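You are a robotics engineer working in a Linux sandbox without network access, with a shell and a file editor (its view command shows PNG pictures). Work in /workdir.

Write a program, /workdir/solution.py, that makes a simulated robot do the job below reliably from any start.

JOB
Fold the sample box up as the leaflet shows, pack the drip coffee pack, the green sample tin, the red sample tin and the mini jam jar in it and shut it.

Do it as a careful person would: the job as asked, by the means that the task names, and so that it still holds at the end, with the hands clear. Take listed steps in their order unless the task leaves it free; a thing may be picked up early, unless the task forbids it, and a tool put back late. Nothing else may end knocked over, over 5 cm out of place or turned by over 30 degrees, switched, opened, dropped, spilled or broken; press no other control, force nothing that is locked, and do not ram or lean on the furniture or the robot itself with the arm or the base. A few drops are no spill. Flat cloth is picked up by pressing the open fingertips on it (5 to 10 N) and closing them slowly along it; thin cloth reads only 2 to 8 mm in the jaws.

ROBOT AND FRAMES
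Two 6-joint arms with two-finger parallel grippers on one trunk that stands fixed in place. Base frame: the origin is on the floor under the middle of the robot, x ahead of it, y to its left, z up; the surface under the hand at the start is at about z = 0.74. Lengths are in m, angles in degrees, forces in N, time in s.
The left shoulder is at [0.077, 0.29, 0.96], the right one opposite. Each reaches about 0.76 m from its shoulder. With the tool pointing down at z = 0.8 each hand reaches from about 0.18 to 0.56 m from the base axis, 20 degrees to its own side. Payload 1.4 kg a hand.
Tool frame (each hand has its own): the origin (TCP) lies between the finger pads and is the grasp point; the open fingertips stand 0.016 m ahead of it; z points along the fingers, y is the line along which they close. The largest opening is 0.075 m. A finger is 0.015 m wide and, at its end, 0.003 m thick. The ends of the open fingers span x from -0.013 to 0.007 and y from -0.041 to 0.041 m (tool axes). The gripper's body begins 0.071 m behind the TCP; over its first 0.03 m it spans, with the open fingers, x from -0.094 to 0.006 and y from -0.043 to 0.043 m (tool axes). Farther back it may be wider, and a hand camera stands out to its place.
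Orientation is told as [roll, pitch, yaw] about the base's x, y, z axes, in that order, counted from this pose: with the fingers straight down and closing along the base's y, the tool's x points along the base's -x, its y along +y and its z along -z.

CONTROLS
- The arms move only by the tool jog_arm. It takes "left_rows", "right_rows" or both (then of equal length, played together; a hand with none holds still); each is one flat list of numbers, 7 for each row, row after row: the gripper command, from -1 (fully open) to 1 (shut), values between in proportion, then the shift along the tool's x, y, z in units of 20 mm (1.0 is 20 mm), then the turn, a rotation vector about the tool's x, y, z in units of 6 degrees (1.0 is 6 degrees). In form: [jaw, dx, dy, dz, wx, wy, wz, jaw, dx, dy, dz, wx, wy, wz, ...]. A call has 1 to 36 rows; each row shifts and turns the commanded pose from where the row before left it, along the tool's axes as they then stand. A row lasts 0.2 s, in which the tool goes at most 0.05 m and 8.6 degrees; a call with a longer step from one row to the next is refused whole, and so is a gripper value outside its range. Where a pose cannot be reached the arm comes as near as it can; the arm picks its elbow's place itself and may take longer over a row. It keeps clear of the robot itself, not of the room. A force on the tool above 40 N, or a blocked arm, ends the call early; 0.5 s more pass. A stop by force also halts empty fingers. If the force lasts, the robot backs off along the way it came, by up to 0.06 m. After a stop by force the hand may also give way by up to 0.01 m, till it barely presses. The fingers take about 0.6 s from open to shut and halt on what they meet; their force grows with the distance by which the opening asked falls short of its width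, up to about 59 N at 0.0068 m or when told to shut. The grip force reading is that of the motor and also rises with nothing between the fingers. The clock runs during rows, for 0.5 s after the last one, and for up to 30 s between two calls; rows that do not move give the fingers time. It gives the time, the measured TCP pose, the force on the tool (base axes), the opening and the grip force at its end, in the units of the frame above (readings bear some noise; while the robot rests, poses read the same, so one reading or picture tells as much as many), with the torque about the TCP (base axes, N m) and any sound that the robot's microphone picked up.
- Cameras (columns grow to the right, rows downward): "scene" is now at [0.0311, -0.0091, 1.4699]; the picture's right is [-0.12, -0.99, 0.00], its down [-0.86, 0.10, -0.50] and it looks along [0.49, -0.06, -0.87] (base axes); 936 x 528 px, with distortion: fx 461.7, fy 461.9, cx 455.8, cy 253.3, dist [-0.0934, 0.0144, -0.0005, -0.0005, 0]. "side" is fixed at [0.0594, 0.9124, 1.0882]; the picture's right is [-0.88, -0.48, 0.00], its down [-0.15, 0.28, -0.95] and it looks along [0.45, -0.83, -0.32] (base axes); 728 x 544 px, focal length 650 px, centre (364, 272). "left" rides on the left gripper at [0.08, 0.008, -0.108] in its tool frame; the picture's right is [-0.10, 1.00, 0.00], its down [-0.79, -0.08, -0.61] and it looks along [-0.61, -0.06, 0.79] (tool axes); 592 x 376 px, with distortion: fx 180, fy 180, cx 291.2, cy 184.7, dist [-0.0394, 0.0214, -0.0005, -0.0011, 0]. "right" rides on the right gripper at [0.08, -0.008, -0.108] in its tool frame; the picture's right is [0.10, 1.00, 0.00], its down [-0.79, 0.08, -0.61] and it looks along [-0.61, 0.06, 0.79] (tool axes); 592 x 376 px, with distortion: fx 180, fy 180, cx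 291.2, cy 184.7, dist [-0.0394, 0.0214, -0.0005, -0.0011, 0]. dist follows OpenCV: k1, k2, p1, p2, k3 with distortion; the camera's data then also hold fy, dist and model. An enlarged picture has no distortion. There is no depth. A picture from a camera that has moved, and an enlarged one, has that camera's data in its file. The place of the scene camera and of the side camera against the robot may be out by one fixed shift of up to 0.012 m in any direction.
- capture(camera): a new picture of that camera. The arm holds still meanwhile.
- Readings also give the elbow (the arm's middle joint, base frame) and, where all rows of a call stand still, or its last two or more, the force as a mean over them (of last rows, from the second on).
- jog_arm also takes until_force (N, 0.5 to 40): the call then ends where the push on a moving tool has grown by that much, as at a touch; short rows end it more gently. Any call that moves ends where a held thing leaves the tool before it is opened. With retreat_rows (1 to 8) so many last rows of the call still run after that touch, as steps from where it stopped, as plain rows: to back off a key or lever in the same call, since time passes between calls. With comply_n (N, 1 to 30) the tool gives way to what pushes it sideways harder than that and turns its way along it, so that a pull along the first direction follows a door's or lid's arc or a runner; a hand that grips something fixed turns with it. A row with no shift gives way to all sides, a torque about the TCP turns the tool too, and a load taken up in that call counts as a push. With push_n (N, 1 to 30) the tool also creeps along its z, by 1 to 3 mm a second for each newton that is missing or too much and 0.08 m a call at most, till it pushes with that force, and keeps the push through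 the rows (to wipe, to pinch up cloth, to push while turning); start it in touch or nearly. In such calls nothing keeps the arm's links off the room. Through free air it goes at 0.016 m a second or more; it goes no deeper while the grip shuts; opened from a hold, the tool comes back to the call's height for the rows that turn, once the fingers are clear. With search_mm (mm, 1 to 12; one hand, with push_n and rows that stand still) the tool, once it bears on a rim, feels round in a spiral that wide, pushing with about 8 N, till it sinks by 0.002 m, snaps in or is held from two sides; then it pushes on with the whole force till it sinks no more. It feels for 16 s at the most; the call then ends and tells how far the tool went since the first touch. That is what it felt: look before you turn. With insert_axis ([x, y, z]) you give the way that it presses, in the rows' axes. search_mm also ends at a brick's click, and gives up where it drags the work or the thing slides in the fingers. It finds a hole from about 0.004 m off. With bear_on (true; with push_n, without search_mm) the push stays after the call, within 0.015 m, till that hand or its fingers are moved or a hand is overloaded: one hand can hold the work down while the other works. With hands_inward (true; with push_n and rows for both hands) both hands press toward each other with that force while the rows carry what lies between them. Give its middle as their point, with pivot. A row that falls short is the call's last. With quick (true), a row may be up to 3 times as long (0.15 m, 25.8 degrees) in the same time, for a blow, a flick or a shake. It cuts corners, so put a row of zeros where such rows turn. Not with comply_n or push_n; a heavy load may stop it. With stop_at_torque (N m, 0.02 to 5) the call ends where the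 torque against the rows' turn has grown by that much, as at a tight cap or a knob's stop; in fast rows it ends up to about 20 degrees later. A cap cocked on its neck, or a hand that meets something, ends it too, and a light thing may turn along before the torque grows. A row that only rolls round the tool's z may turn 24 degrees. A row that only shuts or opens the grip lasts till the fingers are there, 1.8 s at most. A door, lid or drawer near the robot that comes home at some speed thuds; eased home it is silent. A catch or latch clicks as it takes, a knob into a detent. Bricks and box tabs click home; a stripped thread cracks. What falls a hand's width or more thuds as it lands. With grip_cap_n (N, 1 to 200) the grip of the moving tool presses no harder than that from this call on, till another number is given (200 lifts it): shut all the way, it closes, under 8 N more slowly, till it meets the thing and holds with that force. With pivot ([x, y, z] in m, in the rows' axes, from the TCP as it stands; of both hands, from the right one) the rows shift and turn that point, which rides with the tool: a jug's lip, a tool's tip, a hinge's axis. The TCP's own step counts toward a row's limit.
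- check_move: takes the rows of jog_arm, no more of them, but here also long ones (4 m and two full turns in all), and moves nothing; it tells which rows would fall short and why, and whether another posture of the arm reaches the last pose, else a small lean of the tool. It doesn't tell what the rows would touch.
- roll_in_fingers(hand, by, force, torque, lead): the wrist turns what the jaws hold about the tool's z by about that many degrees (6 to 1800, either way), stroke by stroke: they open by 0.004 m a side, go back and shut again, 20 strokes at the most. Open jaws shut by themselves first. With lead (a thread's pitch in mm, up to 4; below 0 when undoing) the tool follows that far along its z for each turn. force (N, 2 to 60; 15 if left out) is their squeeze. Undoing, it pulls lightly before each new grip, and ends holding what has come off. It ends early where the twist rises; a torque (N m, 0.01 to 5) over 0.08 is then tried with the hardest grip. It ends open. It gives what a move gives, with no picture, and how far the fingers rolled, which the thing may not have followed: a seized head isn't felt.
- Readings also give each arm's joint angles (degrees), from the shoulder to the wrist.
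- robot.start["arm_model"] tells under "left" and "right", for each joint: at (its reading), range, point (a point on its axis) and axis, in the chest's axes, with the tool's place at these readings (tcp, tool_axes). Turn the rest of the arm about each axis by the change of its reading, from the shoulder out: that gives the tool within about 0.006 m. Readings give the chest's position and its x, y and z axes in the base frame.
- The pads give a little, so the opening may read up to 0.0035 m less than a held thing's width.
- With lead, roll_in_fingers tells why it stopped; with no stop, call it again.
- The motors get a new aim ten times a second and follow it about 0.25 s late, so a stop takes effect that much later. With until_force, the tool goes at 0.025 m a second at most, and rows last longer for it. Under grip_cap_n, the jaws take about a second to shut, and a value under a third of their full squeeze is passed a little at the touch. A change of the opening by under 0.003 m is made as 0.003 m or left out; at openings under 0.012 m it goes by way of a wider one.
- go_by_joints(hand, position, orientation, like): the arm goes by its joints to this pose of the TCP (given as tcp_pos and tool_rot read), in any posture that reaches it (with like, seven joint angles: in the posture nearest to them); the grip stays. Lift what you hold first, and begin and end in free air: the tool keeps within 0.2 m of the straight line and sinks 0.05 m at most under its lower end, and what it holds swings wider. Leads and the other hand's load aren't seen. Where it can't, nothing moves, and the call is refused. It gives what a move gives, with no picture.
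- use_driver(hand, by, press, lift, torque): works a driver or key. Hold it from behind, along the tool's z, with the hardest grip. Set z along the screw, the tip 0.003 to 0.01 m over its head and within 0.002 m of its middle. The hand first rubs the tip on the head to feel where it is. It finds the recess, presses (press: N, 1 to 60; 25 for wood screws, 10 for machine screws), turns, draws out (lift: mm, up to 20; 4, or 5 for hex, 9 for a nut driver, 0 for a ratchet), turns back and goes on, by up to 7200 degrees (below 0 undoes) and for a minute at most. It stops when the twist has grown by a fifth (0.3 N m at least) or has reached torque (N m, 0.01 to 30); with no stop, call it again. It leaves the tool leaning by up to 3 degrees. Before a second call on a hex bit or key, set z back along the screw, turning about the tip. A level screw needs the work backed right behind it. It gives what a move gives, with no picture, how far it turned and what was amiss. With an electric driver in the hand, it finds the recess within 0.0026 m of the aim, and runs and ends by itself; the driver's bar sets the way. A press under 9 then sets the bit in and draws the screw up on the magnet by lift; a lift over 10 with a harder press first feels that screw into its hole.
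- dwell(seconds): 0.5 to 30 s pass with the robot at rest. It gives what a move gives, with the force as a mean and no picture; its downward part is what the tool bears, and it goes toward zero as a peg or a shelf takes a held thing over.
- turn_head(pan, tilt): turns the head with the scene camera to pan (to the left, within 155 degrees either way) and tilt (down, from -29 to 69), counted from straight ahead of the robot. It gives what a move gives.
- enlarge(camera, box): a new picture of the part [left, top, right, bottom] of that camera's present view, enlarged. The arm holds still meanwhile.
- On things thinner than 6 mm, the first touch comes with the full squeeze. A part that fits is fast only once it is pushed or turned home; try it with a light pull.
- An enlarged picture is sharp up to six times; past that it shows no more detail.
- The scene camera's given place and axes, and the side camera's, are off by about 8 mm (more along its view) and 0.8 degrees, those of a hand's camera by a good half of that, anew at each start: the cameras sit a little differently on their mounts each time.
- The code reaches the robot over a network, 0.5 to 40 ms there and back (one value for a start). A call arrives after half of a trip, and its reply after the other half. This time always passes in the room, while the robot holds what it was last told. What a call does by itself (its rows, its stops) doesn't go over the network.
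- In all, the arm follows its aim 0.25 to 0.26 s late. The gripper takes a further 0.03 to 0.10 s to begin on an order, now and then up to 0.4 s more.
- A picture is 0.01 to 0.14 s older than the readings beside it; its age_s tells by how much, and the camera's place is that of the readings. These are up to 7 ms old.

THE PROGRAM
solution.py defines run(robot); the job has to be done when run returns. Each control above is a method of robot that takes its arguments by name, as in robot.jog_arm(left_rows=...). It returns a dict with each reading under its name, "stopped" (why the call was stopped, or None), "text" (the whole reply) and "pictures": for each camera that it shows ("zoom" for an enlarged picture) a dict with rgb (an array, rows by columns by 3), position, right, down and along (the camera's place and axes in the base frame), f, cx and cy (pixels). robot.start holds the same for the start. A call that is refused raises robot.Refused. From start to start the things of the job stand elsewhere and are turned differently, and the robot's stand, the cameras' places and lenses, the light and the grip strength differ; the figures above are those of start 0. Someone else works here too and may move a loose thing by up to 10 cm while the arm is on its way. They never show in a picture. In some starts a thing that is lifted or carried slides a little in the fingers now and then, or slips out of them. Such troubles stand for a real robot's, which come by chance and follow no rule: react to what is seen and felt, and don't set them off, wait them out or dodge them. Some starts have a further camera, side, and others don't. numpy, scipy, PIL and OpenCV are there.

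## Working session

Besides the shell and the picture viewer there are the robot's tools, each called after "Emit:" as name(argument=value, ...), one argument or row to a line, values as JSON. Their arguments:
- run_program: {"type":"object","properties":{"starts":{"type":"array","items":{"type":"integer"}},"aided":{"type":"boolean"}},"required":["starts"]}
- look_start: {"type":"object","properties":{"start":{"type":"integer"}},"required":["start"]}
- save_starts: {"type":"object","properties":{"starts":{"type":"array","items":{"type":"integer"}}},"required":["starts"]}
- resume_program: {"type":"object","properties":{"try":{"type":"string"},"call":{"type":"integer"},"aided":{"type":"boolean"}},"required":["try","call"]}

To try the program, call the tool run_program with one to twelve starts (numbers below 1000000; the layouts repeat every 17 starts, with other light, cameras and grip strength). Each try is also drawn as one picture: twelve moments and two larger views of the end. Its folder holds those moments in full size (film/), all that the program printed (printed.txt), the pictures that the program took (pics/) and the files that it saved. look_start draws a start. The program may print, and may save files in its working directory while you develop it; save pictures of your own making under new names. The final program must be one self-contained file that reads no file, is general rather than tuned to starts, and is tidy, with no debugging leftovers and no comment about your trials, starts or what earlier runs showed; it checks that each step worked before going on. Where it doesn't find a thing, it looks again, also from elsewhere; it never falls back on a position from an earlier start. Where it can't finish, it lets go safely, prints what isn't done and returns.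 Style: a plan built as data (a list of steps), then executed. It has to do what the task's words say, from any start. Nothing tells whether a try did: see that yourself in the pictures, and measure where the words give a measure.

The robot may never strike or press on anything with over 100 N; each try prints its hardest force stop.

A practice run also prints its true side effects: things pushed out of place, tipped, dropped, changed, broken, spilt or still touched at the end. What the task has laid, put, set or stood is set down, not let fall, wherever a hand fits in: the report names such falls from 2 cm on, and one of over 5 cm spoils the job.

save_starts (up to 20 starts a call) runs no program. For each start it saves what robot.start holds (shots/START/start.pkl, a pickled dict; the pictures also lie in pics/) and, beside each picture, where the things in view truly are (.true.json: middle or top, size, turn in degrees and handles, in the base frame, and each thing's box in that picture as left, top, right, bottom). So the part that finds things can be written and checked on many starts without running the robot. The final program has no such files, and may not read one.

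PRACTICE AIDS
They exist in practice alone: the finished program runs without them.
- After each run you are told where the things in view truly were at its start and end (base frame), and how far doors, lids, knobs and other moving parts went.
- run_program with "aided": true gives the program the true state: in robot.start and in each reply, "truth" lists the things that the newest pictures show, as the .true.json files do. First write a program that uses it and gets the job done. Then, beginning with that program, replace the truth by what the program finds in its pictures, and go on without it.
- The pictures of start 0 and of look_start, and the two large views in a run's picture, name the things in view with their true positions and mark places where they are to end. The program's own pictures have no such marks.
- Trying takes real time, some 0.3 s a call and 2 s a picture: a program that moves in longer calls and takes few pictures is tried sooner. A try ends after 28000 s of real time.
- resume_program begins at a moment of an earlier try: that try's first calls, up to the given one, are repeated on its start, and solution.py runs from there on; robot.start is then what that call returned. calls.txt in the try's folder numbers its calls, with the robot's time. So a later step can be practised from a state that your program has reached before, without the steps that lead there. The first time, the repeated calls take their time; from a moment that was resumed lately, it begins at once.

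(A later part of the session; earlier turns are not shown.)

```bash
cd /workdir; cat src/g_front.py
```

```text
# ---------------------------------------------------------------------- the front wall

WALLED = {"front wall": 90, "wall top": 80, "inner wall": 100, "right wall": 89, "left wall": 89,
          "right front ear": 90, "left front ear": 90}


class FrontWall:
    """Aims for the right hand on the front wall, which stands at `wall` degrees while the
    inner wall points to `inner` degrees; `reach` is measured along the inner wall."""

    def __init__(self, box):
        self.plane = Plane(box, "front wall", -0.02)

    @staticmethod
    def spot(wall, inner, reach, gap=HALF):
        """A place on the inner wall's outer face."""
        return 0.0504 * ray(wall) + 0.0066 * ray(min(inner, wall + 80)) + reach * ray(inner) - gap * ray(inner + 90)

    def pinching(self, wall, inner, pull=0, width=0.003, squeeze=OPEN, reach=0.025, **more):
        """The inner wall lies between the fingers, which pull the front wall up."""
        plane = self.plane
        return Aim(plane.at(*self.spot(wall, inner, reach)), plane.axes(inner - 90, np.interp(inner, (45, 100), (-15, -23))), width, plane.outer,
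                   plane.way(*pull * ray((wall + inner) / 2 + 90)), squeeze=squeeze, **more)

    def bending(self, wall, inner, moment, **more):
        """The fingers hold the wall top too, so that only its crease with the front wall can bend."""
        plane = self.plane
        return self.pinching(wall, inner, reach=-0.008, **more).but(
            force=plane.way(*-moment / 0.05 * ray(wall + 90)), torque=moment * np.cross(plane.out, Z))

    def astride(self, u, z, width, tilt, press=0, push=0, **more):
        """The outer fingertip, at (u, z), props the front wall; the inner one presses the inner wall down."""
        plane = self.plane
        return Aim(plane.at(u, z), plane.axes(-tilt, np.interp(tilt, (0, 30), (-25, -12))), width, plane.outer, plane.way(-push, -press),
                   np.cross(plane.way(*width * ray(-tilt)), press * Z), **more)

    def propping(self, wall, push):
        """The inner finger leads the inner wall, the outer one follows the front wall."""
        return self.astride(*0.032 * ray(wall) - 0.003 * ray(wall + 90), 0.057, 56, push=push)

    def rolling(self, height, press):
        """The outer finger keeps the front wall upright; the inner one, at a height, presses the inner wall down."""
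        u, z = -np.sqrt(max(0.037 ** 2 - (height - 0.052) ** 2, 0.0002)) - 0.009, height - 0.032
        return self.astride(0.003, 0.032, np.hypot(u, z), np.clip(np.degrees(np.arctan2(z, -u)), 12, 56), press, 5, rows=2)


def look_at_front_wall(job):
    """Measure the front wall's angle, and the inner wall's against it."""
    job.box.angle["inner wall"] = 0
    job.watch(job.right, lambda box: FrontWall(box).pinching(0, 42, 0, 0.05, 0).but(tip=box.at(-0.02, -0.215, 0.07)),
              {"front wall": (0, 95), "wall top": (4, 110)})
    return job.box.angle["front wall"], job.box.angle["wall top"]


def lift_front_wall(job, wall, bend):
    """Scoop the inner wall up and pull the front wall up by it."""
    hand, front = job.right, FrontWall(job.box)
    slope = max(42, wall + bend)
    u, z = front.spot(wall, wall + bend, 0.047) - 0.024 * ray(slope)
    under = front.pinching(0, 42, 0, 0.05, 0).but(tip=front.plane.at(u, max(z, 0.005)))
    hand.insist(under.but(tip=under.tip + front.plane.way(0.04, 0.002)))
    hand.settle(0.003)
    hand.insist(under, step=0.012)
    hand.trim = np.zeros(6)
    hand.insist(front.pinching(wall + 3, slope, 1, 0.02, 0, rows=3), front.pinching(wall + 3, slope, 1, rows=3), rest=5, grip=15)
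    hand.follow([front.pinching(*row, 3) for row in ((25, 58), (45, 69), (66, 84))], tolerance=0.006, tries=2)
    job.link.wait(3)
    free = front.pinching(36, 63, 0, 0.025, 0, rows=3)
    hand.insist(front.pinching(50, 72, 1.5), front.pinching(36, 63), free, free.but(tip=free.tip - 0.045 * free.axes[:, 2]), rest=0)


def bend_wall_top(job, wall, bend):
    """Crease the wall top, for the tabs reach their slots only where it gives way."""
    hand, front = job.right, FrontWall(job.box)
    held = front.bending(wall, wall + bend, 0, rows=3)
    around = held.but(finger=0, width=0.03, squeeze=0)
    hand.insist(around.but(tip=around.tip - 0.07 * around.axes[:, 2]), around)
    hand.settle()
    hand.insist(held, rest=5, grip=30)
    hand.trim = np.zeros(6)
    low = min(wall, 26)
    hand.follow([front.bending(low, low + angle, 0.2) for angle in (40, 62, 82)], tolerance=0.003, most=0.02)
    job.link.wait(3)
    free = front.bending(wall, wall + 44, 0, rows=3).but(finger=0, width=0.03, squeeze=0)
    hand.insist(front.bending(wall, wall + 44, 0), free, free.but(tip=free.tip - 0.07 * free.axes[:, 2]), rest=0)


def crease_front_wall(job):
    """Bring the front wall and the wall top to stay bent; returns their angles."""
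    for _ in range(7):
        wall, bend = look_at_front_wall(job)
        if wall < 22:
            lift_front_wall(job, wall, bend)
        elif bend < 33:
            bend_wall_top(job, wall, bend)
        else:
            return wall, bend
    raise Trouble("the front wall does not stay bent")


def raise_front_wall(job, wall, bend):
    """Push the front wall upright, against the ears."""
    hand, front = job.right, FrontWall(job.box)
    u, z = front.spot(wall, wall + bend, 0.035) + 0.057 * ray(-56)
    near = front.astride(u + 0.012, np.clip(z, 0.018, 0.028), 0.057, 56)
    hand.insist(near.but(tip=near.tip + front.plane.way(0.02, 0.04)), near, step=0.02)
    hand.settle(0.003)
    hand.trim = np.zeros(6)
    props = [front.propping(*row) for row in ((35, 2), (55, 3), (75, 4.5), (90, 6)) if row[0] > min(wall, 60) - 15]
    return hand.follow(props, NONE, 0.003, 0.012, tries=2) * (1, 1, 0)


def roll_inner_wall(job, offset):
    """Roll the inner wall over the ears; tells whether it went down behind them.

    It presses the side walls upright by their ears, which takes a while.  Where it then
    rests on the ears, the press is eased, so that they spring back to the front wall."""
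    hand, front = job.right, FrontWall(job.box)
    press, low, held = 0, None, 0
    for _ in range(130):
        height = front.plane.of(hand.tip(-front.plane.outer))[1]
        if height < 0.04:
            return front.plane.of(hand.tip(front.plane.outer))[0] < 0.025
        if low is not None:
            press = min(press - 1, 4)
            low = low if press > 0 and height < low + 0.004 else None
        elif press < 13:
            press, held = min(press + 2, 13), 0
        else:
            held += 8 if height < 0.055 else 1
            low = height if held > 30 else None
        aim = front.rolling(height - 0.006 if low is None else low + 0.006, press)
        hand.insist(hand.bearable(aim.but(tip=aim.tip + offset), 0.08), rest=0, step=0.02, grip=30)
    return False


def pinch_front_wall(job, heard):
    """Pinch the inner wall upright and stroke it down into its slots; tells whether the fingers held it."""
    hand, front = job.right, FrontWall(job.box)

    def astride(height, width, tilt=-3, **more):
        return front.astride(front.plane.of(hand.tip(front.plane.outer))[0], height, width, tilt, **more)

    hand.insist(astride(0.016, 0.04, 12, press=4, rows=2))
    job.left.let_go()
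    job.park(job.left)
    strokes = 0
    for tilt in (0, -3, 3, -3, -6, 0, 3, -3, 0, -6):
        if job.link.clicks >= heard + 2 or strokes == 4:
            break
        hand.follow([astride(0.015, min(hand.width + 0.009, 0.03), tilt, rows=2)], NONE, 0.005, 0.008, tries=2)
        hand.insist(astride(0.015, 0.01, tilt, squeeze=OPEN, rows=4), rest=7, grip=24)
        if hand.width < 0.0075:
            return False
        if hand.width < 0.0115:
            light, strokes = hand.width - 0.0002 * strokes, strokes + 1
            hand.insist(astride(0.015, 0.018, rows=2), astride(0.03, 0.018, rows=2))
            hand.insist(astride(0.03, light, rows=4), rest=4)
            drag = min(8 + 1.2 * job.link.state["right_grasp_force"], 24)
            hand.move(astride(0.024, light, rows=4).but(force=-drag * Z), rest=2)
    return strokes > 0


def press_front_wall(job, heard):
    """Press on the wall top till both tabs have clicked; tells whether the wall is fast."""
    def ridge(box):
        return FrontWall(box).astride(-0.003, 0.053, 0.002, 0)

    hand = job.right
    for press in (14, 22, 30):
        if job.link.clicks >= heard + 2:
            break
        job.watch(hand, lambda box: ridge(box).raised(0.04), {"front wall": (30, 95)})
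        if job.box.angle["front wall"] < 78:
            return False
        aim = ridge(job.box)
        hand.insist(aim.raised(0.01))
        hand.settle()
        hand.move(aim.but(force=-5 * Z, rows=2), hand.bearable(aim.but(force=-press * Z)), step=0.01, rest=6)
        hand.let_go(0.04)
    return True


def close_front_wall(job):
    hand, heard = job.right, job.link.clicks
    for _ in range(5):
        hold_base(job)
        seated = roll_inner_wall(job, raise_front_wall(job, *crease_front_wall(job))) and pinch_front_wall(job, heard)
        free = hand.here(width=OPEN, rows=4)
        hand.insist(hand.here(), free, free.raised(0.08))
        job.park(job.left)
        sprung = {**job.box.angle, "front wall": 45, "wall top": 60, "inner wall": 0}
        job.box.angle.update(WALLED)
        fast = seated and press_front_wall(job, heard)
        job.park(hand)
        job.box.angle.update(WALLED if fast else sprung)
        if fast:
            return
    raise Trouble("the front wall's tabs do not click home")
```

```bash
cd /workdir; cat src/a_model.py src/c_hand.py
```

```text
"""Fold the sample box as its leaflet shows, pack the four samples and shut it.

The box is an articulated model that is fitted to the pictures before and after each
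step.  The soft arms are first calibrated against the flat blank; they then press by
being commanded beyond the work, as far as the joints' stiffness asks for.

Box frame: origin in the middle of the base, x from the left to the right side wall,
y from the front wall to the lid.  Lengths are in m and angles in degrees unless noted.
"""
from contextlib import suppress
from dataclasses import dataclass, field, replace
from functools import partial

import cv2
import numpy as np
from scipy.ndimage import map_coordinates
from scipy.optimize import least_squares
from scipy.spatial.transform import Rotation

X, Y, Z = np.eye(3)
NONE = np.zeros(3)
HANDS = ("left", "right")
TABLE = 0.74        # height of the table top
HALF = 0.0015       # half the card's thickness
TIP = 0.016         # from the TCP to the fingertips
OPEN = 0.075        # widest opening of the jaws


class Trouble(Exception):
    """A step cannot go on as planned."""


# --------------------------------------------------------------------------- geometry

def turn(axis, degrees):
    """Rotation matrix about a unit axis."""
    return cv2.Rodrigues(np.radians(degrees) * np.asarray(axis, float))[0]


def twist(vector):
    """Rotation matrix of a rotation vector in radians."""
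    return cv2.Rodrigues(np.asarray(vector, float))[0]


def between(first, second):
    """Rotation vector (radians, axes of `first`) from one orientation to another."""
    return Rotation.from_matrix(first.T @ second).as_rotvec()


def tool(roll=0, pitch=0, yaw=0):
    """Tool axes for the robot's roll, pitch and yaw."""
    return turn(Z, yaw) @ turn(Y, pitch) @ turn(X, roll) @ np.diag([-1.0, 1, -1])


def angles_of(axes):
    return Rotation.from_matrix(axes @ np.diag([-1.0, 1, -1])).as_euler("xyz", degrees=True)


def cos(degrees):
    return np.cos(np.radians(degrees))


def sin(degrees):
    return np.sin(np.radians(degrees))


def ray(degrees):
    return np.array([cos(degrees), sin(degrees)])


def unit(vectors):
    return vectors / (np.linalg.norm(vectors, axis=-1, keepdims=True) + 1e-12)


def dot(a, b):
    return (a * b).sum(-1)


# ---------------------------------------------------------------------------- the box

class Panel:
    """A convex piece of the flat blank, hinged to its parent (given in mm)."""

    def __init__(self, parent, hinge, outward, outline):
        self.parent = parent
        self.hinge = np.r_[hinge, 0] / 1000
        self.outward = np.r_[outward, 0.0]
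        self.axis = np.cross(self.outward, Z)
        self.outline = np.c_[outline, np.zeros(len(outline))] / 1000
        self.middle = self.outline.mean(0)
        self.sides = np.roll(self.outline, -1, 0) - self.outline
        normals = unit(np.cross(self.sides, Z))
        self.normals = normals * np.sign(dot(normals, self.outline - self.middle))[:, None]
        self.limits = dot(self.normals, self.outline)

    def holds(self, points):
        """Which points of the flat blank lie on this panel."""
        return (points @ self.normals.T <= self.limits).all(-1)


def blank():
    """The panels of the blank, parents first."""
    def across(parent, near, far, width, end=None):
        end = end or width
        return Panel(parent, (0, near), (0, np.sign(near)),
                     [(-width, near), (width, near), (end, far), (-end, far)])

    panels = {"base": Panel(None, (0, 0), (0, 1), [(-86.5, -79), (86.5, -79), (86.5, 79), (-86.5, 79)]),
              "front wall": across("base", -79, -129.4, 88),
              "wall top": across("front wall", -129.4, -136, 84.4),
              "inner wall": across("wall top", -136, -183.3, 84.4, 81.1),
              "back wall": across("base", 79, 129.5, 88),
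              "lid": across("back wall", 129.5, 277.8, 82.6),
              "flap": across("lid", 277.8, 319.5, 77, 65.5)}
    wall = np.array([(86.5, -76), (137, -76), (137, 76), (86.5, 76)])
    ear = np.array([(90, 76), (135.1, 76), (135.1, 114.2), (125.3, 134.3), (90, 134.3)])
    wing = np.array([(81.5, 136.3), (90.2, 138), (99, 143), (106.4, 151.9), (115.1, 165),
                     (124.2, 181.7), (124.2, 254.6), (81.5, 271)])
    for side, s in (("right", 1), ("left", -1)):
        panels[side + " wall"] = Panel("base", (86.5 * s, 0), (s, 0), wall * (s, 1))
        panels[side + " wing"] = Panel("lid", (81.5 * s, 205), (s, 0), wing * (s, 1))
        for end, e in (("back", 1), ("front", -1)):
            panels[f"{side} {end} ear"] = Panel(side + " wall", (112 * s, 76 * e), (0, e), ear * (s, e))
    return panels


PANELS = blank()
NAMES = list(PANELS)


def carried_by(name):
    """The panel and all that hang from it."""
    return [name] + [n for child, p in PANELS.items() if p.parent == name for n in carried_by(child)]


def length_of(name):
    """How far a panel, with all that hang from it, reaches out from its crease."""
    panel = PANELS[name]
    return max(((PANELS[n].outline - panel.hinge) @ panel.outward).max() for n in carried_by(name))


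def rim_points(step=0.005):
    """Points along every panel's outline: panel index, place, outward normal."""
    index, places, normals = [], [], []
    for i, panel in enumerate(PANELS.values()):
        for corner, side, normal in zip(panel.outline, panel.sides, panel.normals):
            length = np.linalg.norm(side)
            for s in np.linspace(0.004, length - 0.004, int(length / step)) * (length > 0.009):
                index.append(i)
                places.append(corner + side * s / length)
                normals.append(normal)
    return np.array(index), np.array(places), np.array(normals)


def face_points(step=0.01):
    """Points spread over every panel's face: panel index, place."""
    grid = np.stack(np.meshgrid(np.arange(-0.135, 0.14, step), np.arange(-0.185, 0.32, step), [0.0]), -1)
    grid = grid.reshape(-1, 3)
    inner = [grid[(grid @ p.normals.T < p.limits - 0.004).all(1)] for p in PANELS.values()]
    return np.repeat(np.arange(len(inner)), [len(g) for g in inner]), np.vstack(inner)


RIM = rim_points()
FACES = face_points()


class Box:
    """Where the box lies and how far each crease is folded."""

    def __init__(self, place, yaw, angle=None):
        self.centre = np.r_[place[:2], TABLE + HALF]
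        self.yaw = yaw
        self.angle = dict(angle or dict.fromkeys(NAMES, 0.0))

    def copy(self):
        return Box(self.centre, self.yaw, self.angle)

    @property
    def axes(self):
        return turn(Z, self.yaw)

    def near(self, other, distance, degrees):
        return np.linalg.norm(self.centre - other.centre) < distance and abs(self.yaw - other.yaw) < degrees

    def at(self, x, y, z=0.0):
        return self.centre + self.axes @ [x, y, z]

    def of(self, points):
        return (points - self.centre) @ self.axes

    def contains(self, point):
        return np.abs(self.of(point)[:2]).max() < 0.08

    def frames(self):
        """Rotation and shift of each panel, from the flat blank to the base frame."""
        found = {"base": (self.axes, self.centre)}
        for name in NAMES[1:]:
            panel = PANELS[name]
            axes, shift = found[panel.parent]
            fold = turn(panel.axis, self.angle[name])
            found[name] = axes @ fold, shift + axes @ (panel.hinge - fold @ panel.hinge)
        return np.array([f[0] for f in found.values()]), np.array([f[1] for f in found.values()])

    def outlines(self):
        return [p.outline @ axes.T + shift for p, axes, shift in zip(PANELS.values(), *self.frames())]


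def first_hit(frames, eye, points, skip):
    """For the rays from `eye` through `points`: how far behind each point the nearest
    panel other than `skip` lies (inf for none), and that panel's index."""
    rays = points - eye
    far = np.linalg.norm(rays, axis=1)
    depth = np.full((len(NAMES), len(points)), np.inf)
    for i, (panel, axes, shift) in enumerate(zip(PANELS.values(), *frames)):
        start, way = (eye - shift) @ axes, rays @ axes
        share = -start[2] / np.where(np.abs(way[:, 2]) < 1e-9, 1e-9, way[:, 2])
        hit = (share > 0) & (skip != i) & panel.holds(start + share[:, None] * way)
        depth[i, hit] = (share[hit] - 1) * far[hit]
    return depth.min(0), depth.argmin(0)


class Plane:
    """The upright plane across a crease: u runs outward from the crease, z upward."""

    def __init__(self, box, name, along=0.0, turned=False):
        panel = PANELS[name]
        self.origin = box.at(*(panel.hinge + along * np.abs(panel.axis)))
        self.out = box.axes @ panel.outward
        self.outer = int(panel.outward.sum()) * (-1 if turned else 1)     # the finger on the outer side

    def way(self, u, z):
        return u * self.out + z * Z

    def at(self, u, z):
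        return self.origin + self.way(u, z)

    def of(self, point):
        return np.array([self.out, Z]) @ (point - self.origin)

    def axes(self, roll, lean=0):
        """Tool axes for closing in the plane; roll lifts the outer finger, lean tips the hand sideways."""
        across = self.outer * self.out
        return turn(np.cross(self.out, Z), roll) @ np.c_[np.cross(Z, across), across, -Z] @ turn(Y, lean)

# --------------------------------------------------------------------------- the arms

JOINTS = [0, 1, 3, 4, 5, 6]                             # the third reading is a dummy
STIFFNESS = np.array([80, 80, 80, 10, 10, 10.0])        # of the joint servos, N m / rad
FLEX = np.array([0.03, 0.03, 0.03, 0.55, 0.55, 0.55])   # unseen by the encoders, degrees / N m
MASSES = np.array([1.47, 0.98, 0.47, 0.4, 0.75])        # links and gripper, kg
SPARE = np.array([2, 2, 18, 2, 2, 2])                   # of each joint's range, degrees
BENT = 50                                               # with a straighter elbow the arm lags its readings
DECK = (0.2, 0.865)                                     # the hands stay ahead of or above the robot's deck
BULK = np.array([(0.08, 0, -0.108)] + [(x, y, -0.071) for x in (0.006, -0.094) for y in (-0.043, 0.043)])


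@dataclass
class Aim:
    """Where a fingertip is to be and what it is to exert there.

    `finger` is -1 or 1 for the finger on that side of the tool's y, 0 for between them.
    `squeeze` asks the jaws for that much less than `width`."""
    tip: np.ndarray
    axes: np.ndarray
    width: float = OPEN
    finger: int = 0
    force: np.ndarray = field(default_factory=NONE.copy)
    torque: np.ndarray = field(default_factory=NONE.copy)
    squeeze: float = 0.0
    rows: int = 1

    @property
    def tcp(self):
        return self.tip - self.axes @ [0, self.finger * self.width / 2, TIP]

    @property
    def jaw(self):
        return float(np.clip(1 - 2 * (self.width - self.squeeze) / OPEN, -1, 1))

    def but(self, **changes):
        return replace(self, **changes)

    def near(self, other):
        return np.linalg.norm(self.tip - other.tip) < 0.03 and np.linalg.norm(between(self.axes, other.axes)) < 0.5

    def raised(self, height):
        """The same pose higher up, and exerting nothing."""
        return Aim(self.tip + height * Z, self.axes, self.width, self.finger, squeeze=self.squeeze)


class Arm:
    """Kinematics of one arm, with the errors that calibration finds."""

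    def __init__(self, start, name):
        model = start["arm_model"][name]
        self.home, self.range = np.array(model["at"])[JOINTS], np.array(model["range"])[JOINTS]
        self.points = np.array(model["point"])[JOINTS] + start["chest position"]
        self.spindles = unit(np.array(model["axis"])[JOINTS])
        self.tcp = np.array(model["tcp"]) + start["chest position"]
        self.tool = Rotation.from_matrix(np.array(model["tool_axes"]).T).as_matrix()
        self.offsets, self.shift = np.zeros(6), np.zeros(3)

    def from_shoulder(self, point):
        """The level way from the shoulder to a point."""
        return (point - self.points[0] - self.shift) * [1, 1, 0]

    def forward(self, joints):
        """TCP, tool axes, and a point on and the direction of each joint's axis."""
        axes, shift, points, spindles = np.eye(3), np.zeros(3), [], []
        for point, spindle, angle in zip(self.points, self.spindles, joints - self.home):
            points.append(axes @ point + shift)
            spindles.append(axes @ spindle)
            rotation = turn(spindle, angle)
            axes, shift = axes @ rotation, shift + axes @ (point - rotation @ point)
        return axes @ self.tcp + shift, axes @ self.tool, np.array(points), np.array(spindles)

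    def inverse(self, tcp, axes, joints):
        """Joint angles near the given ones for a pose, and by how far they miss it."""
        for _ in range(60):
            place, now, points, spindles = self.forward(joints)
            error = np.r_[tcp - place, 0.2 * now @ between(now, axes)]
            if np.linalg.norm(error) < 5e-5:
                break
            jacobian = np.r_[np.cross(spindles, place - points).T, 0.2 * spindles.T]
            step = np.degrees(np.linalg.solve(jacobian.T @ jacobian + 2e-5 * np.eye(6), jacobian.T @ error))
            joints = np.clip(joints + step * min(1, 25 / np.abs(step).max()), *self.range.T)
        return joints, np.linalg.norm(error)

    def loads(self, joints, aim=None):
        """Torques on the joints from the arm's weight, and those that an aim's push needs."""
        tcp, axes, points, spindles = self.forward(joints)
        centres = np.array([(points[1] + points[2]) / 2, (points[2] + points[3]) / 2, points[4], points[5],
                            tcp + axes @ [-0.03, 0, -0.09]])
        beyond = np.arange(5) >= np.arange(6)[:, None] - 1
        weight = -9.81 * (np.cross(spindles[:, None], centres - points[:, None])[..., 2] * beyond) @ MASSES
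        if aim is None:
            return weight, np.zeros(6)
        contact = tcp + axes @ [0, aim.finger * aim.width / 2, TIP]
        return weight, np.cross(spindles, contact - points) @ aim.force + spindles @ aim.torque

    def command(self, aim, joints):
        """Joint command for an aim, the true joint angles there, and the miss."""
        joints, miss = self.inverse(aim.tcp - self.shift, aim.axes, joints)
        weight, push = self.loads(joints, aim)
        return joints - self.offsets - FLEX * (weight - push) + np.degrees(push / STIFFNESS), joints, miss

    def true_pose(self, joints, aim=None):
        weight, push = self.loads(joints, aim)
        tcp, axes, _, _ = self.forward(joints + self.offsets + FLEX * (weight - push))
        return tcp + self.shift, axes


class Hand:
    """Moves one arm by aims and takes its camera's pictures."""

    def __init__(self, link, name):
        self.link, self.name = link, name
        self.arm = Arm(link.state, name)
        self.mount = np.zeros(6)
        self.table = None
        self.aim = None
        self.trim = np.zeros(6)
        self.target = self.reading
        self.adrift = True
        self.steady_at = 0

    @property
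    def reading(self):
        return np.array(self.link.state[self.name + "_tcp_pos"]), tool(*self.link.state[self.name + "_tool_rot"])

    @property
    def joints(self):
        return np.array(self.link.state[self.name + "_joint angles"])[JOINTS]

    @property
    def width(self):
        return min(self.link.state[self.name + "_opening"], OPEN)

    @property
    def axes(self):
        return self.arm.true_pose(self.joints, self.aim)[1]

    def tip(self, finger=0):
        tcp, axes = self.arm.true_pose(self.joints, self.aim)
        return tcp + axes @ [0, finger * self.width / 2, TIP]

    def here(self, **changes):
        """An aim at the present pose."""
        return Aim(self.tip(), self.axes, self.width).but(**changes)

    def solve(self, aim, joints=None):
        """Joint command and true joint angles for an aim, or None where it is out of reach."""
        for seed in (self.joints if joints is None else joints, np.array([0, 60, 60, 40, 90, 0.0])):
            command, found, miss = self.arm.command(aim, seed)
            if miss < 0.003:
                return command, found
        return None

    def can(self, *aims, elbow=0):
        """Whether the arm has room for these aims: within its joints' range, bent by `elbow`, and clear of its deck."""
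        play = np.ptp(self.arm.range, axis=1) / 2 - SPARE
        for aim in aims:
            solved = self.solve(aim)
            if solved is None or solved[0][2] < elbow or (np.abs(solved[0] - self.arm.range.mean(1)) > play).any():
                return False
            tcp, axes, _, _ = self.arm.forward(solved[0])
            x, _, z = (tcp + BULK @ axes.T).T
            if ((x < DECK[0]) & (z < DECK[1])).any():
                return False
        return True

    def drawn_in(self, aim, elbow=0):
        """An aim in free air, moved toward the shoulder if it lies too far out."""
        outward = unit(self.arm.from_shoulder(aim.tip))
        nearer = [aim.but(tip=aim.tip - pull * outward) for pull in np.arange(0, 0.1, 0.006)]
        return next((near for least in (elbow, 0) for near in nearer if self.can(near, elbow=least)), aim)

    def bearable(self, aim, limit=0.09):
        """The aim with no more force than a command within `limit` of it gives."""
        solved = self.solve(aim)
        lead = np.linalg.norm(self.arm.forward(solved[0])[0] - self.arm.forward(solved[1] - self.arm.offsets)[0]) if solved else 0
        share = limit / max(lead, limit)
        return aim.but(force=share * aim.force, torque=share * aim.torque)

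    def drive(self, control, **arguments):
        """Call a control that moves this arm, and note when the arm will have caught up."""
        elbow = self.joints[2]
        reply = self.link.call(control, **arguments)
        if min(elbow, self.joints[2]) < BENT - 4:
            self.steady_at = reply["time_s"] + 3.5
        return reply

    def steady(self):
        lack = self.steady_at - self.link.state["time_s"]
        if lack > 0.5:
            self.link.wait(lack)

    def move(self, *aims, step=0.03, swing=7, rest=1, grip=None):
        """Go through the aims in straight lines; tells whether the arm ran to the end."""
        rows, joints, (tcp, axes) = [], self.joints, self.target
        for aim in aims:
            solved = self.solve(aim, joints)
            if solved is None:
                raise Trouble(f"the {self.name} hand cannot reach {aim.tip.round(3).tolist()}")
            joints = solved[1]
            goal, goal_axes, _, _ = self.arm.forward(solved[0] + self.trim)
            spin = between(axes, goal_axes)
            count = max(aim.rows, int(np.ceil(max(np.linalg.norm(goal - tcp) / step,
                                                  np.degrees(np.linalg.norm(spin)) / swing))))
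            for _ in range(count):
                rows.append([aim.jaw, *(axes.T @ (goal - tcp) / count / 0.02), *(np.degrees(spin) / count / 6)])
                axes = axes @ twist(spin / count)
            tcp = goal
        rows += [[aims[-1].jaw] + [0] * 6] * rest
        self.aim, self.target = aims[-1], (tcp, axes)
        options = {} if grip is None else {"grip_cap_n": grip}
        for first in range(0, len(rows), 36):
            flat = [float(value) for row in rows[first:first + 36] for value in row]
            reply = self.drive("jog_arm", **{self.name + "_rows": flat}, **options)
            if reply["stopped"] or any("out of reach" in key for key in reply):
                self.aim, self.target, self.adrift = self.aim.raised(0), self.reading, True
                self.trim = np.zeros(6)
                return False
        return True

    def insist(self, *aims, **options):
        """Move, and after a stop go on to the last aim."""
        return self.move(*aims, **options) or self.move(aims[-1], **options)

    def swing_to(self, aim):
        """Go by the joints through free air; the grip stays."""
        solved = self.solve(aim)
        if solved is None:
            raise Trouble(f"the {self.name} hand cannot reach {aim.tip.round(3).tolist()}")
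        tcp, axes, _, _ = self.arm.forward(solved[0])
        self.trim = np.zeros(6)
        try:
            reply = self.drive("go_by_joints", hand=self.name, position=tcp.tolist(),
                               orientation=angles_of(axes).tolist(), like=np.insert(solved[0], 2, 0).tolist())
        except self.link.robot.Refused:
            self.insist(aim)
            return
        self.aim, self.adrift = aim, bool(reply["stopped"])
        self.target = self.reading if self.adrift else (tcp, axes)

    def rise(self, height):
        """Go straight up, if the fingertips are lower than this above the table; far out the hand tips to get there."""
        self.trim = np.zeros(6)
        lack = TABLE + height - min(self.tip(-1)[2], self.tip(1)[2])
        if lack < 0.006:
            return
        across = np.cross(unit(self.arm.from_shoulder(self.tip())), Z)
        aims = [self.here(tip=self.tip() + share * lack * Z, axes=turn(across, tilt) @ self.axes)
                for share in (1, 0.8, 0.6) for tilt in (0, 6, 12, 20)]
        aim = next(filter(self.can, aims), None) or next(filter(self.solve, aims), None)
        if aim:
            self.insist(aim, rest=0)

    def let_go(self, height=0.07):
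        """Stop pressing and go straight up."""
        self.insist(self.aim.raised(0), self.aim.raised(0.03), self.drawn_in(self.aim.raised(height)), rest=0)

    def travel(self, aim, height=0.085):
        """Go to an aim in free air, over the box."""
        if not aim.near(self.here(tip=np.r_[self.tip(aim.finger)[:2], aim.tip[2]])):
            self.rise(height)
            self.swing_to(self.drawn_in(aim.raised(max(0, TABLE + height - aim.tip[2]))))
        elif self.adrift:
            self.swing_to(self.here())
        self.trim = np.zeros(6)
        self.insist(aim)

    def follow(self, aims, offset=NONE, tolerance=0.004, most=0.03, tries=3, grip=None):
        """Go through aims under load, carrying along an offset that makes up for the arm's lag."""
        for aim in aims:
            for _ in range(tries):
                self.insist(aim.but(tip=aim.tip + offset), rest=0, step=0.02, grip=grip)
                error = aim.tip - self.tip(aim.finger)
                offset = np.clip(offset + 0.85 * error, -most, most)
                if np.linalg.norm(error) < tolerance:
                    break
        return offset

    def settle(self, tolerance=0.002):
        """Trim the joint command until the arm stands at its aim in spite of friction."""
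        for _ in range(3):
            if np.linalg.norm(self.arm.true_pose(self.joints, self.aim)[0] - self.aim.tcp) < tolerance:
                break
            self.trim = self.trim + 0.7 * (self.solve(self.aim)[0] - self.joints)
            self.move(self.aim.but(rows=1))
        self.steady()

    def camera_pose(self, joints, mounted, aim=None):
        """True place and axes of the camera, from its nominal pose in the tool frame."""
        tcp, axes = self.arm.true_pose(joints, aim)
        return tcp + axes @ (mounted[0] + self.mount[:3]), axes @ twist(self.mount[3:]) @ mounted[1]

    def parts(self, tcp, axes):
        """Corner points of the two fingers and of the body's front at a pose."""
        finger = np.array([(7, 0, 16), (-13, 0, 16), (7, 3, 16), (7, 16, -25), (7, 21, -52), (7, 0, -60),
                           (-60, 0, -35), (-80, 0, -70)]) / 1000 + self.width / 2 * Y
        body = np.array([(7, 42, -56), (10, 40, -82), (10, 30, -125)]) / 1000
        return [tcp + part @ axes.T for part in (finger, finger * [1, -1, 1], np.r_[body, body * [1, -1, 1]])]

    def solids(self):
        """Corner points of solids that cover the whole arm."""
        tcp, axes = self.arm.true_pose(self.joints, self.aim)
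        _, _, joints, spindles = self.arm.forward(self.joints + self.arm.offsets)
        _, shoulder, elbow, pitch, yaw, _ = joints + self.arm.shift
        crook = elbow + 0.3 * turn(spindles[2], -60) @ (pitch - elbow)
        wrist, camera = tcp + np.array([(0, 0, -0.11), BULK[0]]) @ axes.T
        limbs = [(shoulder, elbow, 0.05), (elbow, crook, 0.05), (crook, pitch, 0.04), (pitch, yaw, 0.055),
                 (yaw, wrist, 0.045), (wrist, camera, 0.022)]
        ball = unit(np.stack(np.meshgrid(*[(-1, 0, 1)] * 3), -1).reshape(-1, 3))
        rail = np.stack(np.meshgrid((-0.045, 0.02), (-0.066, 0.066), (-0.06, -0.1)), -1).reshape(-1, 3)
        return self.parts(tcp, axes) + [tcp + rail @ axes.T] + [np.r_[a + r * ball, b + r * ball] for a, b, r in limbs]

    def look(self, hidden=()):
        """A picture of the hand's camera, with the gripper and the `hidden` solids left out."""
        self.steady()
        view = View(self.link.picture(self.name), self.table)
        tcp, axes = self.reading
        for part in self.parts(tcp, axes):
            view.hide(part)
        view.joints, view.mounted = self.joints, (axes.T @ (view.eye - tcp), axes.T @ view.axes)
        view.eye, view.axes = self.camera_pose(view.joints, view.mounted, self.aim)
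        for part in hidden:
            view.hide(part)
        self.table = view.classify().table
        return view

    def calibrate(self, views):
        """Find the joint offsets, the base's shift and the camera's mount from fitted views."""
        spread = np.r_[1, 0.2, 0.2, 4, 1.5, 2.5, 0.025, 0.01, 0.004, [0.004] * 3, [0.006] * 3]

        def misfit(values):
            self.arm.offsets, self.arm.shift, self.mount = np.split(values * spread, [6, 9])
            errors = []
            for view in views:
                eye, axes = self.camera_pose(view.joints, view.mounted)
                tip = view.mounted[1].T @ (TIP * Z - view.mounted[0])
                errors += [(view.eye + view.axes @ tip - eye - axes @ tip) / 0.001, between(axes, view.axes) / 0.005]
            return np.r_[np.ravel(errors), values]

        start = np.r_[self.arm.offsets, self.arm.shift, self.mount] / spread
        errors = misfit(least_squares(misfit, start, loss="soft_l1").x)[:-len(spread)]
        return 0.001 * np.linalg.norm(errors.reshape(-1, 2, 3)[:, 0], axis=1)


class Link:
    """The robot's newest readings, and the clicks that it has heard."""

    def __init__(self, robot):
        self.robot, self.state, self.clicks = robot, dict(robot.start), 0

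    def call(self, control, **arguments):
        reply = getattr(self.robot, control)(**arguments)
        self.state.update(reply)
        self.clicks += sum(line.count("click") for line in reply["text"].split("\n") if line.startswith("heard"))
        return reply

    def picture(self, camera):
        return self.robot.capture(camera=camera)["pictures"][camera]

    def wait(self, seconds):
        self.call("dwell", seconds=seconds)
```

```bash
cd /workdir; cat src/d_job.py src/f_fold.py src/z_plan.py
```

```text
# ------------------------------------------------------------------ looking at the work

class Job:
    """The robot, and what is known about the things before it."""

    def __init__(self, robot):
        self.link = Link(robot)
        self.left, self.right = self.hands = [Hand(self.link, name) for name in HANDS]
        self.box = Box((0.4, 0.15), 0)
        self.samples = samples()
        self.head_error = (NONE, NONE)
        self.table = self.room = self.pan = self.station = None

    def park(self, hand, wide=False):
        """Take a hand out of the other's way or, if `wide`, out of the scene camera's too."""
        side = 1 if hand is self.left else -1
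        place = (0.25, 0.46 * side, 0.96) if wide else (0.27, 0.15 + 0.33 * side, 0.92)
        if np.linalg.norm(hand.tip() - place) > 0.04:
            hand.rise(0.12)
            hand.swing_to(Aim(np.array(place), tool(), hand.width))

    def clear_hands(self):
        """Stop pressing, let go, draw the fingers back and take both hands away."""
        for hand in self.hands:
            with suppress(Trouble, self.link.robot.Refused):
                hand.trim = np.zeros(6)
                free = hand.here(width=min(OPEN, hand.width + 0.02), rows=4)
                hand.insist(free, hand.drawn_in(free.but(tip=free.tip - 0.04 * free.axes[:, 2] + 0.02 * Z)))
            with suppress(Trouble, self.link.robot.Refused):
                self.park(hand, wide=True)

    def overview(self):
        """A picture of the scene camera, whose own error is taken out."""
        view = View(self.link.picture("scene"), self.table)
        view.nudge(*self.head_error)
        view.sway = (0.004, 0.2)
        for solid in self.left.solids() + self.right.solids():
            view.hide(solid, 2)
        self.table = view.classify().table
        return view

    def look(self, hand):
        """A picture of one hand's camera, with the other hand left out."""
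        return hand.look((self.right if hand is self.left else self.left).solids())

    def stand_back(self):
        """A picture of the scene camera with both hands out of its way."""
        for hand in self.hands:
            self.park(hand, wide=True)
        return self.overview()

    def watch(self, hand, pose, unsure=()):
        """Bring a hand to the aim `pose(box)` and measure the box and the `unsure` creases from there.

        If the hand's picture keeps disagreeing, the scene camera's has to do."""
        for attempt in range(4):
            aim = pose(self.box)
            hand.travel(hand.drawn_in(aim.raised(0.02 * (attempt % 2)), BENT))
            found = fit_box([self.overview(), self.look(hand)], self.box, unsure)
            if found:
                self.box = found
                if aim.near(pose(found)):
                    return
            elif attempt:
                self.park(hand, wide=True)
                found = fit_box([self.overview()], self.box, unsure)
                self.box = found or self.box
        if not found:
            raise Trouble("the box is lost from sight")
        hand.travel(hand.drawn_in(pose(found), BENT))


def find_blank(job):
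    """Find the flat blank; its place in the scene picture fixes the common frame."""
    for job.pan in (8, 25, -8):
        job.link.call("turn_head", pan=job.pan, tilt=62)
        view = job.stand_back()
        eye, axes = view.eye, view.axes
        search_box(view, job.box, range(-180, 180, 4))
        view.sway = (0.008, 0.8)
        (share,), (count,) = refine([view], job.box, (11, 7, 3, 3))
        if share > 0.7 and count > 120:
            job.head_error = (view.eye - eye, axes @ between(axes, view.axes))
            job.room = Room(view)
            return
    raise Trouble("the flat box is not to be seen")


def calibrate(job, side):
    """Calibrate one arm by pictures of the flat blank from several postures."""
    hand = getattr(job, side)
    y = job.box.centre[1]
    if hand is job.left:
        y = np.clip(y, 0.08, 0.25)
        poses = [(0.40, y + 0.05, tool(0, -10, 0)), (0.39, y + 0.12, tool(30, -15, 0)),
                 (0.39, y - 0.04, tool(-35, -15, 0)), (0.37, y + 0.12, tool(0, -10, 80)),
                 (0.36, y, turn(Y, 25) @ tool(0, -10, -90)), (0.44, y + 0.08, turn(Y, -30) @ tool(0, 0, -90)),
                 (0.38, y + 0.15, tool(0, -5, -60))]
    else:
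        y = np.clip(y - 0.13, -0.1, 0.08)
        poses = [(0.39, y, tool(0, -20, 15)), (0.38, y, turn(X, 45) @ tool(0, -28, 0)),
                 (0.37, y - 0.05, turn(X, -15) @ tool(0, -22, 0)), (0.36, y + 0.04, tool(0, -35, 90)),
                 (0.34, y, turn(Y, -20) @ tool(0, -25, 90)), (0.36, y - 0.03, tool(10, -10, -45)),
                 (0.40, y, tool(20, -25, 45))]
    seen, good = [], []
    hand.arm.offsets, hand.arm.shift, hand.mount = np.zeros(6), np.zeros(3), np.zeros(6)
    for x, y, axes in poses:
        aim = Aim(np.array([x, y, TABLE + 0.115]), axes, 0.04)
        if not hand.can(aim):
            continue
        hand.swing_to(aim)
        hand.move(aim)
        seen.append(hand.look())
        good = [view for view in seen if place_camera(hand, view, job.box, len(good))]
        if good:
            errors = hand.calibrate(good)
    found = fit_box([job.stand_back()], job.box, ())
    if found and not found.near(job.box, 0.005, 1.5):
        job.box = found
        raise Trouble("the blank has been moved")
    if len(good) < 4 or np.median(errors) > 0.003:
        raise Trouble(f"the {side} arm could not be calibrated")


def place_camera(hand, view, box, known):
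    """Fit a view's camera to the blank, from the pose that `known` earlier views foretell."""
    doubt = 4.0 if known < 2 else 1.5
    view.sway, tries = (0.004 * doubt, doubt), []
    for spin in np.radians(doubt) * np.vstack([NONE, np.eye(3), -np.eye(3)]):
        view.eye, view.axes = hand.camera_pose(view.joints, view.mounted)
        view.nudge(NONE, spin)
        (share,), (count,) = refine([view], box.copy(), (34, 22, 14, 8, 4, 2, 2), slide=1e-5)
        tries.append((count, share, view.eye, view.axes))
    count, share, view.eye, view.axes = max(tries, key=lambda t: t[0])
    return share > 0.7 and count > 50



# ------------------------------------------------------------------ folding the panels

def span(length, inset, angle, roll):
    """Opening at which the outer finger holds a panel at an angle, the inner one `inset` inside its crease."""
    if angle - roll < 90:
        return length * cos(angle - roll) + inset * cos(roll) + HALF
    return (inset * sin(angle) + HALF) / sin(angle - roll)


def stroke(hand, plane, length, angle, lean, top, last_roll=40, dwell=5, press=22):
    """Bend a panel up by one stroke, to `top` at the most.

    The inner finger pins the card beside the crease.  The outer one closes on the panel's
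    edge and lifts it as the hand rolls about the inner fingertip."""
    flat = angle < 13
    angle = 0 if flat else angle
    grip = 15 if flat else 12
    roll = first_roll = -2.3 if flat else np.interp(angle, [13, 35, 70], [-0.5, 1, 12])
    inset = min(0.045, (OPEN - 0.0055 - length * cos(angle - roll)) / cos(roll))
    aim = Aim(plane.at(-inset, HALF), plane.axes(roll, lean), OPEN, -plane.outer)
    hand.insist(aim.raised(0.008))
    hand.settle()

    def pressing(force, share):
        return hand.bearable(aim.but(force=-force * Z, torque=np.cross(share * OPEN * plane.out, -force * Z), rows=2))

    hand.insist(pressing(7, 0.5), pressing(press + 2, 0.5 * flat))
    hand.trim = np.zeros(6)
    aim = aim.but(tip=hand.tip(aim.finger))
    inset = np.clip(-plane.of(aim.tip)[0], inset - 0.004, inset + 0.002)
    width = span(length, inset, angle, roll)
    hand.insist(pressing(press + 2, 0.5 * flat).but(width=width, squeeze=0.008, rows=4), rest=3, grip=grip)
    if flat or hand.width > width - 0.006:
        inset += np.clip(hand.width - width, -0.006, 0)
    edge = length * sin(angle - roll) - inset * sin(roll)

    def bending(roll, angle, squeeze, slant=0.0, rows=1):
        width, least = (span(length, inset, a, roll) for a in (min(angle, top), top))
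        return hand.bearable(aim.but(axes=plane.axes(roll, lean), width=width, force=press * plane.way(slant * sin(roll), -1),
                                     squeeze=min(squeeze, width - least + 0.003), rows=rows), 0.08)

    aims, steep = [], False
    for roll in first_roll + (last_roll - first_roll) * np.array([0.17, 0.34, 0.5, 0.64, 0.77, 0.89, 1]):
        angle = np.clip(roll + np.degrees(np.arcsin(min(1, (inset * sin(roll) + edge) / length))), max(angle, roll + 75 * steep), roll + 75)
        aims.append(bending(roll, angle, np.interp(angle, [40, 75], [0.007, 0.002]), 0 if steep else 0.45))
        if not steep and angle - roll > 42 and roll < 22:
            steep, angle, grip = True, roll + 75, 16
            aims.append(bending(roll, angle, 0.002, rows=4))
        if angle > top - 8 or aims[-1].force[2] > -12.5 or not hand.solve(aims[-1].but(axes=plane.axes(roll + 6, lean))):
            break
    if hand.move(*aims, step=0.02, swing=8, grip=grip) and (angle - roll > 55 or angle > top - 8):
        hand.move(*[bending(roll, a, 0.007) for a in np.linspace(min(angle, top), top, 6)[1:]], step=0.02, rest=2, grip=18)
        if dwell and hand.width < span(length, inset, top, roll) + 0.004:
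            hand.link.wait(dwell)
    width, back = hand.width, max(first_roll, 4)
    aim = aim.but(tip=hand.tip(aim.finger))
    opening = [aim.but(axes=plane.axes(roll - (roll - back) * k / 8, lean), width=width + (OPEN - width) * k / 4, force=-11 * Z)
               for k in range(1, 5)]
    aim = aim.but(axes=plane.axes(back, lean))
    hand.insist(*opening, aim.but(force=-8 * Z), aim, aim.raised(0.008), step=0.02, rest=0)


def fold(job, name, goal, top, along=0.0, lean=0, wish=0, **options):
    """Fold a panel up with the left hand till it stays at `goal` or more; `wish` is worth one more stroke."""
    def over(box):
        plane = Plane(box, name, along, turned)
        return Aim(plane.at(-0.025 if number > 5 and number % 2 else 0.005, 0.075), plane.axes(0, lean))

    moved = False
    for number in range(20):
        turned = job.box.yaw < -42      # beyond the wrist's range the hand turns round
        job.watch(job.left, over, {name: (0, 110)})
        angle = job.box.angle[name]
        if angle >= max(goal, wish):
            return
        moved = not moved and bring_back(job)
        if not moved:
            stroke(job.left, Plane(job.box, name, along, turned), length_of(name), angle, lean, top, **options)
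            wish = wish if angle < 66 else 0
    raise Trouble(f"the {name} does not stay up")


def hold_down(job, hand, place, axes, width, force=20):
    """Press the card to the table, so that the other hand can work on it."""
    def landing(box):
        return Aim(box.at(*place), box.axes @ axes, width)

    job.watch(hand, lambda box: landing(box).raised(0.075))
    if bring_back(job):
        job.watch(hand, lambda box: landing(box).raised(0.075))
    aim = landing(job.box)
    hand.insist(aim.raised(0.01), aim.but(force=-4 * Z, rows=2))
    if np.linalg.norm(hand.tip() - aim.tip) > 0.025:
        raise Trouble("the hand does not get down to hold the box")
    hand.insist(hand.bearable(aim.but(tip=hand.tip(), force=-force * Z)), step=0.015)


def hold_base(job):
    hold_down(job, job.left, (0.025, 0.02, HALF), turn(X, -8) @ tool(0, -15, 0), 0.012)


def fold_ear(job, side, end, goal):
    """Sweep an ear in with one finger; a back ear is then pinched flat to its wall, to set it."""
    name, s, e = f"{side} {end} ear", 1 if side == "right" else -1, 1 if end == "back" else -1
    hand = job.left if end == "back" else job.right
    sweeping = turn(Y, 6 * s) @ tool(0, -30 * (e < 0), 90)
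    pinching = turn(X, -16) @ tool(0, 0, 90)

    def aim(box, out, inward, axes=sweeping, finger=-s, width=0.045, push=(0, 0), height=0.01, **more):
        """`out` runs from the ear's crease along its wall, `inward` toward the box's middle."""
        lead = 0 if axes is pinching else 0.0065 if e > 0 else 0.016
        return Aim(box.at(s * (0.0865 - inward), e * (0.076 + lead + out), height), box.axes @ axes, width, finger,
                   box.axes @ [-s * push[1], e * push[0], 0], **more)

    for attempt in range(5):
        job.watch(hand, lambda box: aim(box, 0.034, -0.02, height=0.075), {name: (0, 130 if attempt or job.box.angle[name] > 20 else 20)})
        angle, at = job.box.angle[name], partial(aim, job.box)
        if angle >= goal:
            return
        if angle < 45 or end == "front":
            hand.insist(at(0.034, -0.02, height=0.013))
            hand.settle(0.004)
            hand.trim = np.zeros(6)
            arc = [at(*0.034 * ray(a), push=2.2 * ray(a + 90)) for a in range(15, 91, 15)]
            hand.move(at(0.034, -0.005), *arc, at(-0.006, 0.034, push=(-2.2, 0)), at(-0.019, 0.031, push=(-2.4, 0)), step=0.02)
            if end == "front":
                job.link.wait(5)
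            hand.insist(at(-0.002, 0.034, push=(-1.2, 0)), at(0.012, 0.034, push=(-0.5, 0)), at(0.028, 0.03), step=0.025, rest=0)
        if end == "back":
            at = partial(at, axes=pinching, finger=s, width=0.055, height=0.014)
            hand.insist(at(0.042, 0.032))
            hand.settle(0.004)
            hand.trim = np.zeros(6)
            hand.move(at(0.01, 0.03, push=(-2, 0)), at(-0.02, 0.03, push=(-2.5, 0)), step=0.02)
            hand.move(at(-0.02, 0.028, width=0.034, push=(-2, 0), rows=2), at(-0.02, 0.012, width=0.014, push=(-1, 0), rows=3), rest=4, grip=10)
            job.link.wait(5)
            hand.insist(at(-0.02, 0.03, rows=3), at(0.022, 0.03), rest=0)
        hand.let_go()
    raise Trouble(f"the {name} does not stay in")


def fold_back_ears(job):
    hold_down(job, job.right, (0, -0.15 if job.box.angle["front wall"] < 20 else -0.035, HALF), tool(0, -28, 90), OPEN)
    for side in ("right", "left"):
        fold_ear(job, side, "back", 85)
    job.right.let_go()


def check_back_ears(job):
    """Fold the back ears in again if a hand has pushed them out, for they would stop the back wall."""
    ears = dict.fromkeys(("left back ear", "right back ear"), (60, 112))
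    job.watch(job.left, lambda box: Aim(box.at(0, 0.11, 0.085), box.axes @ tool(0, 0, 90)), ears)
    if min(job.box.angle[name] for name in ears) < 85:
        fold_back_ears(job)
        job.park(job.right)


def fold_front_ears(job):
    hold_base(job)
    for side in ("right", "left"):
        fold_ear(job, side, "front", 60)
    job.left.let_go()
    job.park(job.right)


# --------------------------------------------------------------------------- the plan

PLAN = [
    ("find the flat box", find_blank),
    ("calibrate the left arm", partial(calibrate, side="left")),
    ("calibrate the right arm", partial(calibrate, side="right")),
    ("find the samples", find_samples),
    ("clear the work place", clear_work_place),
    ("lay the blank out", partial(move_box, pose=first_pose)),
    ("fold the right wall up", partial(fold, name="right wall", goal=72, top=138)),
    ("set the box straight", partial(move_box, pose=folding_pose)),
    ("fold the left wall up", partial(fold, name="left wall", goal=72, top=138, lean=-15)),
    ("fold the back ears in", fold_back_ears),
    ("fold the front ears in", fold_front_ears),
    ("crease the wall top", partial(fold, name="wall top", goal=15, top=85, along=-0.01, lean=-11, last_roll=31)),
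    ("close the front wall", close_front_wall),
    ("lay the lid flat", lay_lid_flat),
    ("set the box for packing", partial(move_box, pose=packing_pose)),
    ("check the back ears", check_back_ears),
    ("fold the flap up", partial(fold, name="flap", goal=48, top=112, lean=-10)),
    ("fold the right wing up", partial(fold, name="right wing", goal=82, wish=87, top=150)),
    ("fold the left wing up", partial(fold, name="left wing", goal=82, wish=87, top=150, lean=-15)),
    ("pack the coffee pack", partial(pack, name="coffee pack")),
    ("pack the green tin", partial(pack, name="green tin")),
    ("pack the red tin", partial(pack, name="red tin")),
    ("pack the jam jar", partial(pack, name="jam jar")),
    ("shut the lid", shut_lid),
]
GO_BACK = {"shut the lid": "lay the lid flat"}      # after a failure; other steps are just repeated
ATTEMPTS = 3


def run(robot):
    job, names, failures, number = Job(robot), [name for name, _ in PLAN], [], 0
    while number < len(PLAN):
        name, step = PLAN[number]
        try:
            step(job)
            number += 1
        except Exception as trouble:
            print(f"Trouble with '{name}': {trouble}")
            job.clear_hands()
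            failures.append(name)
            if failures.count(name) == ATTEMPTS:
                print("Not done:", "; ".join(names[number:]))
                return
            number = names.index(GO_BACK.get(name, name))
    print("The box is folded, packed and shut.")
```

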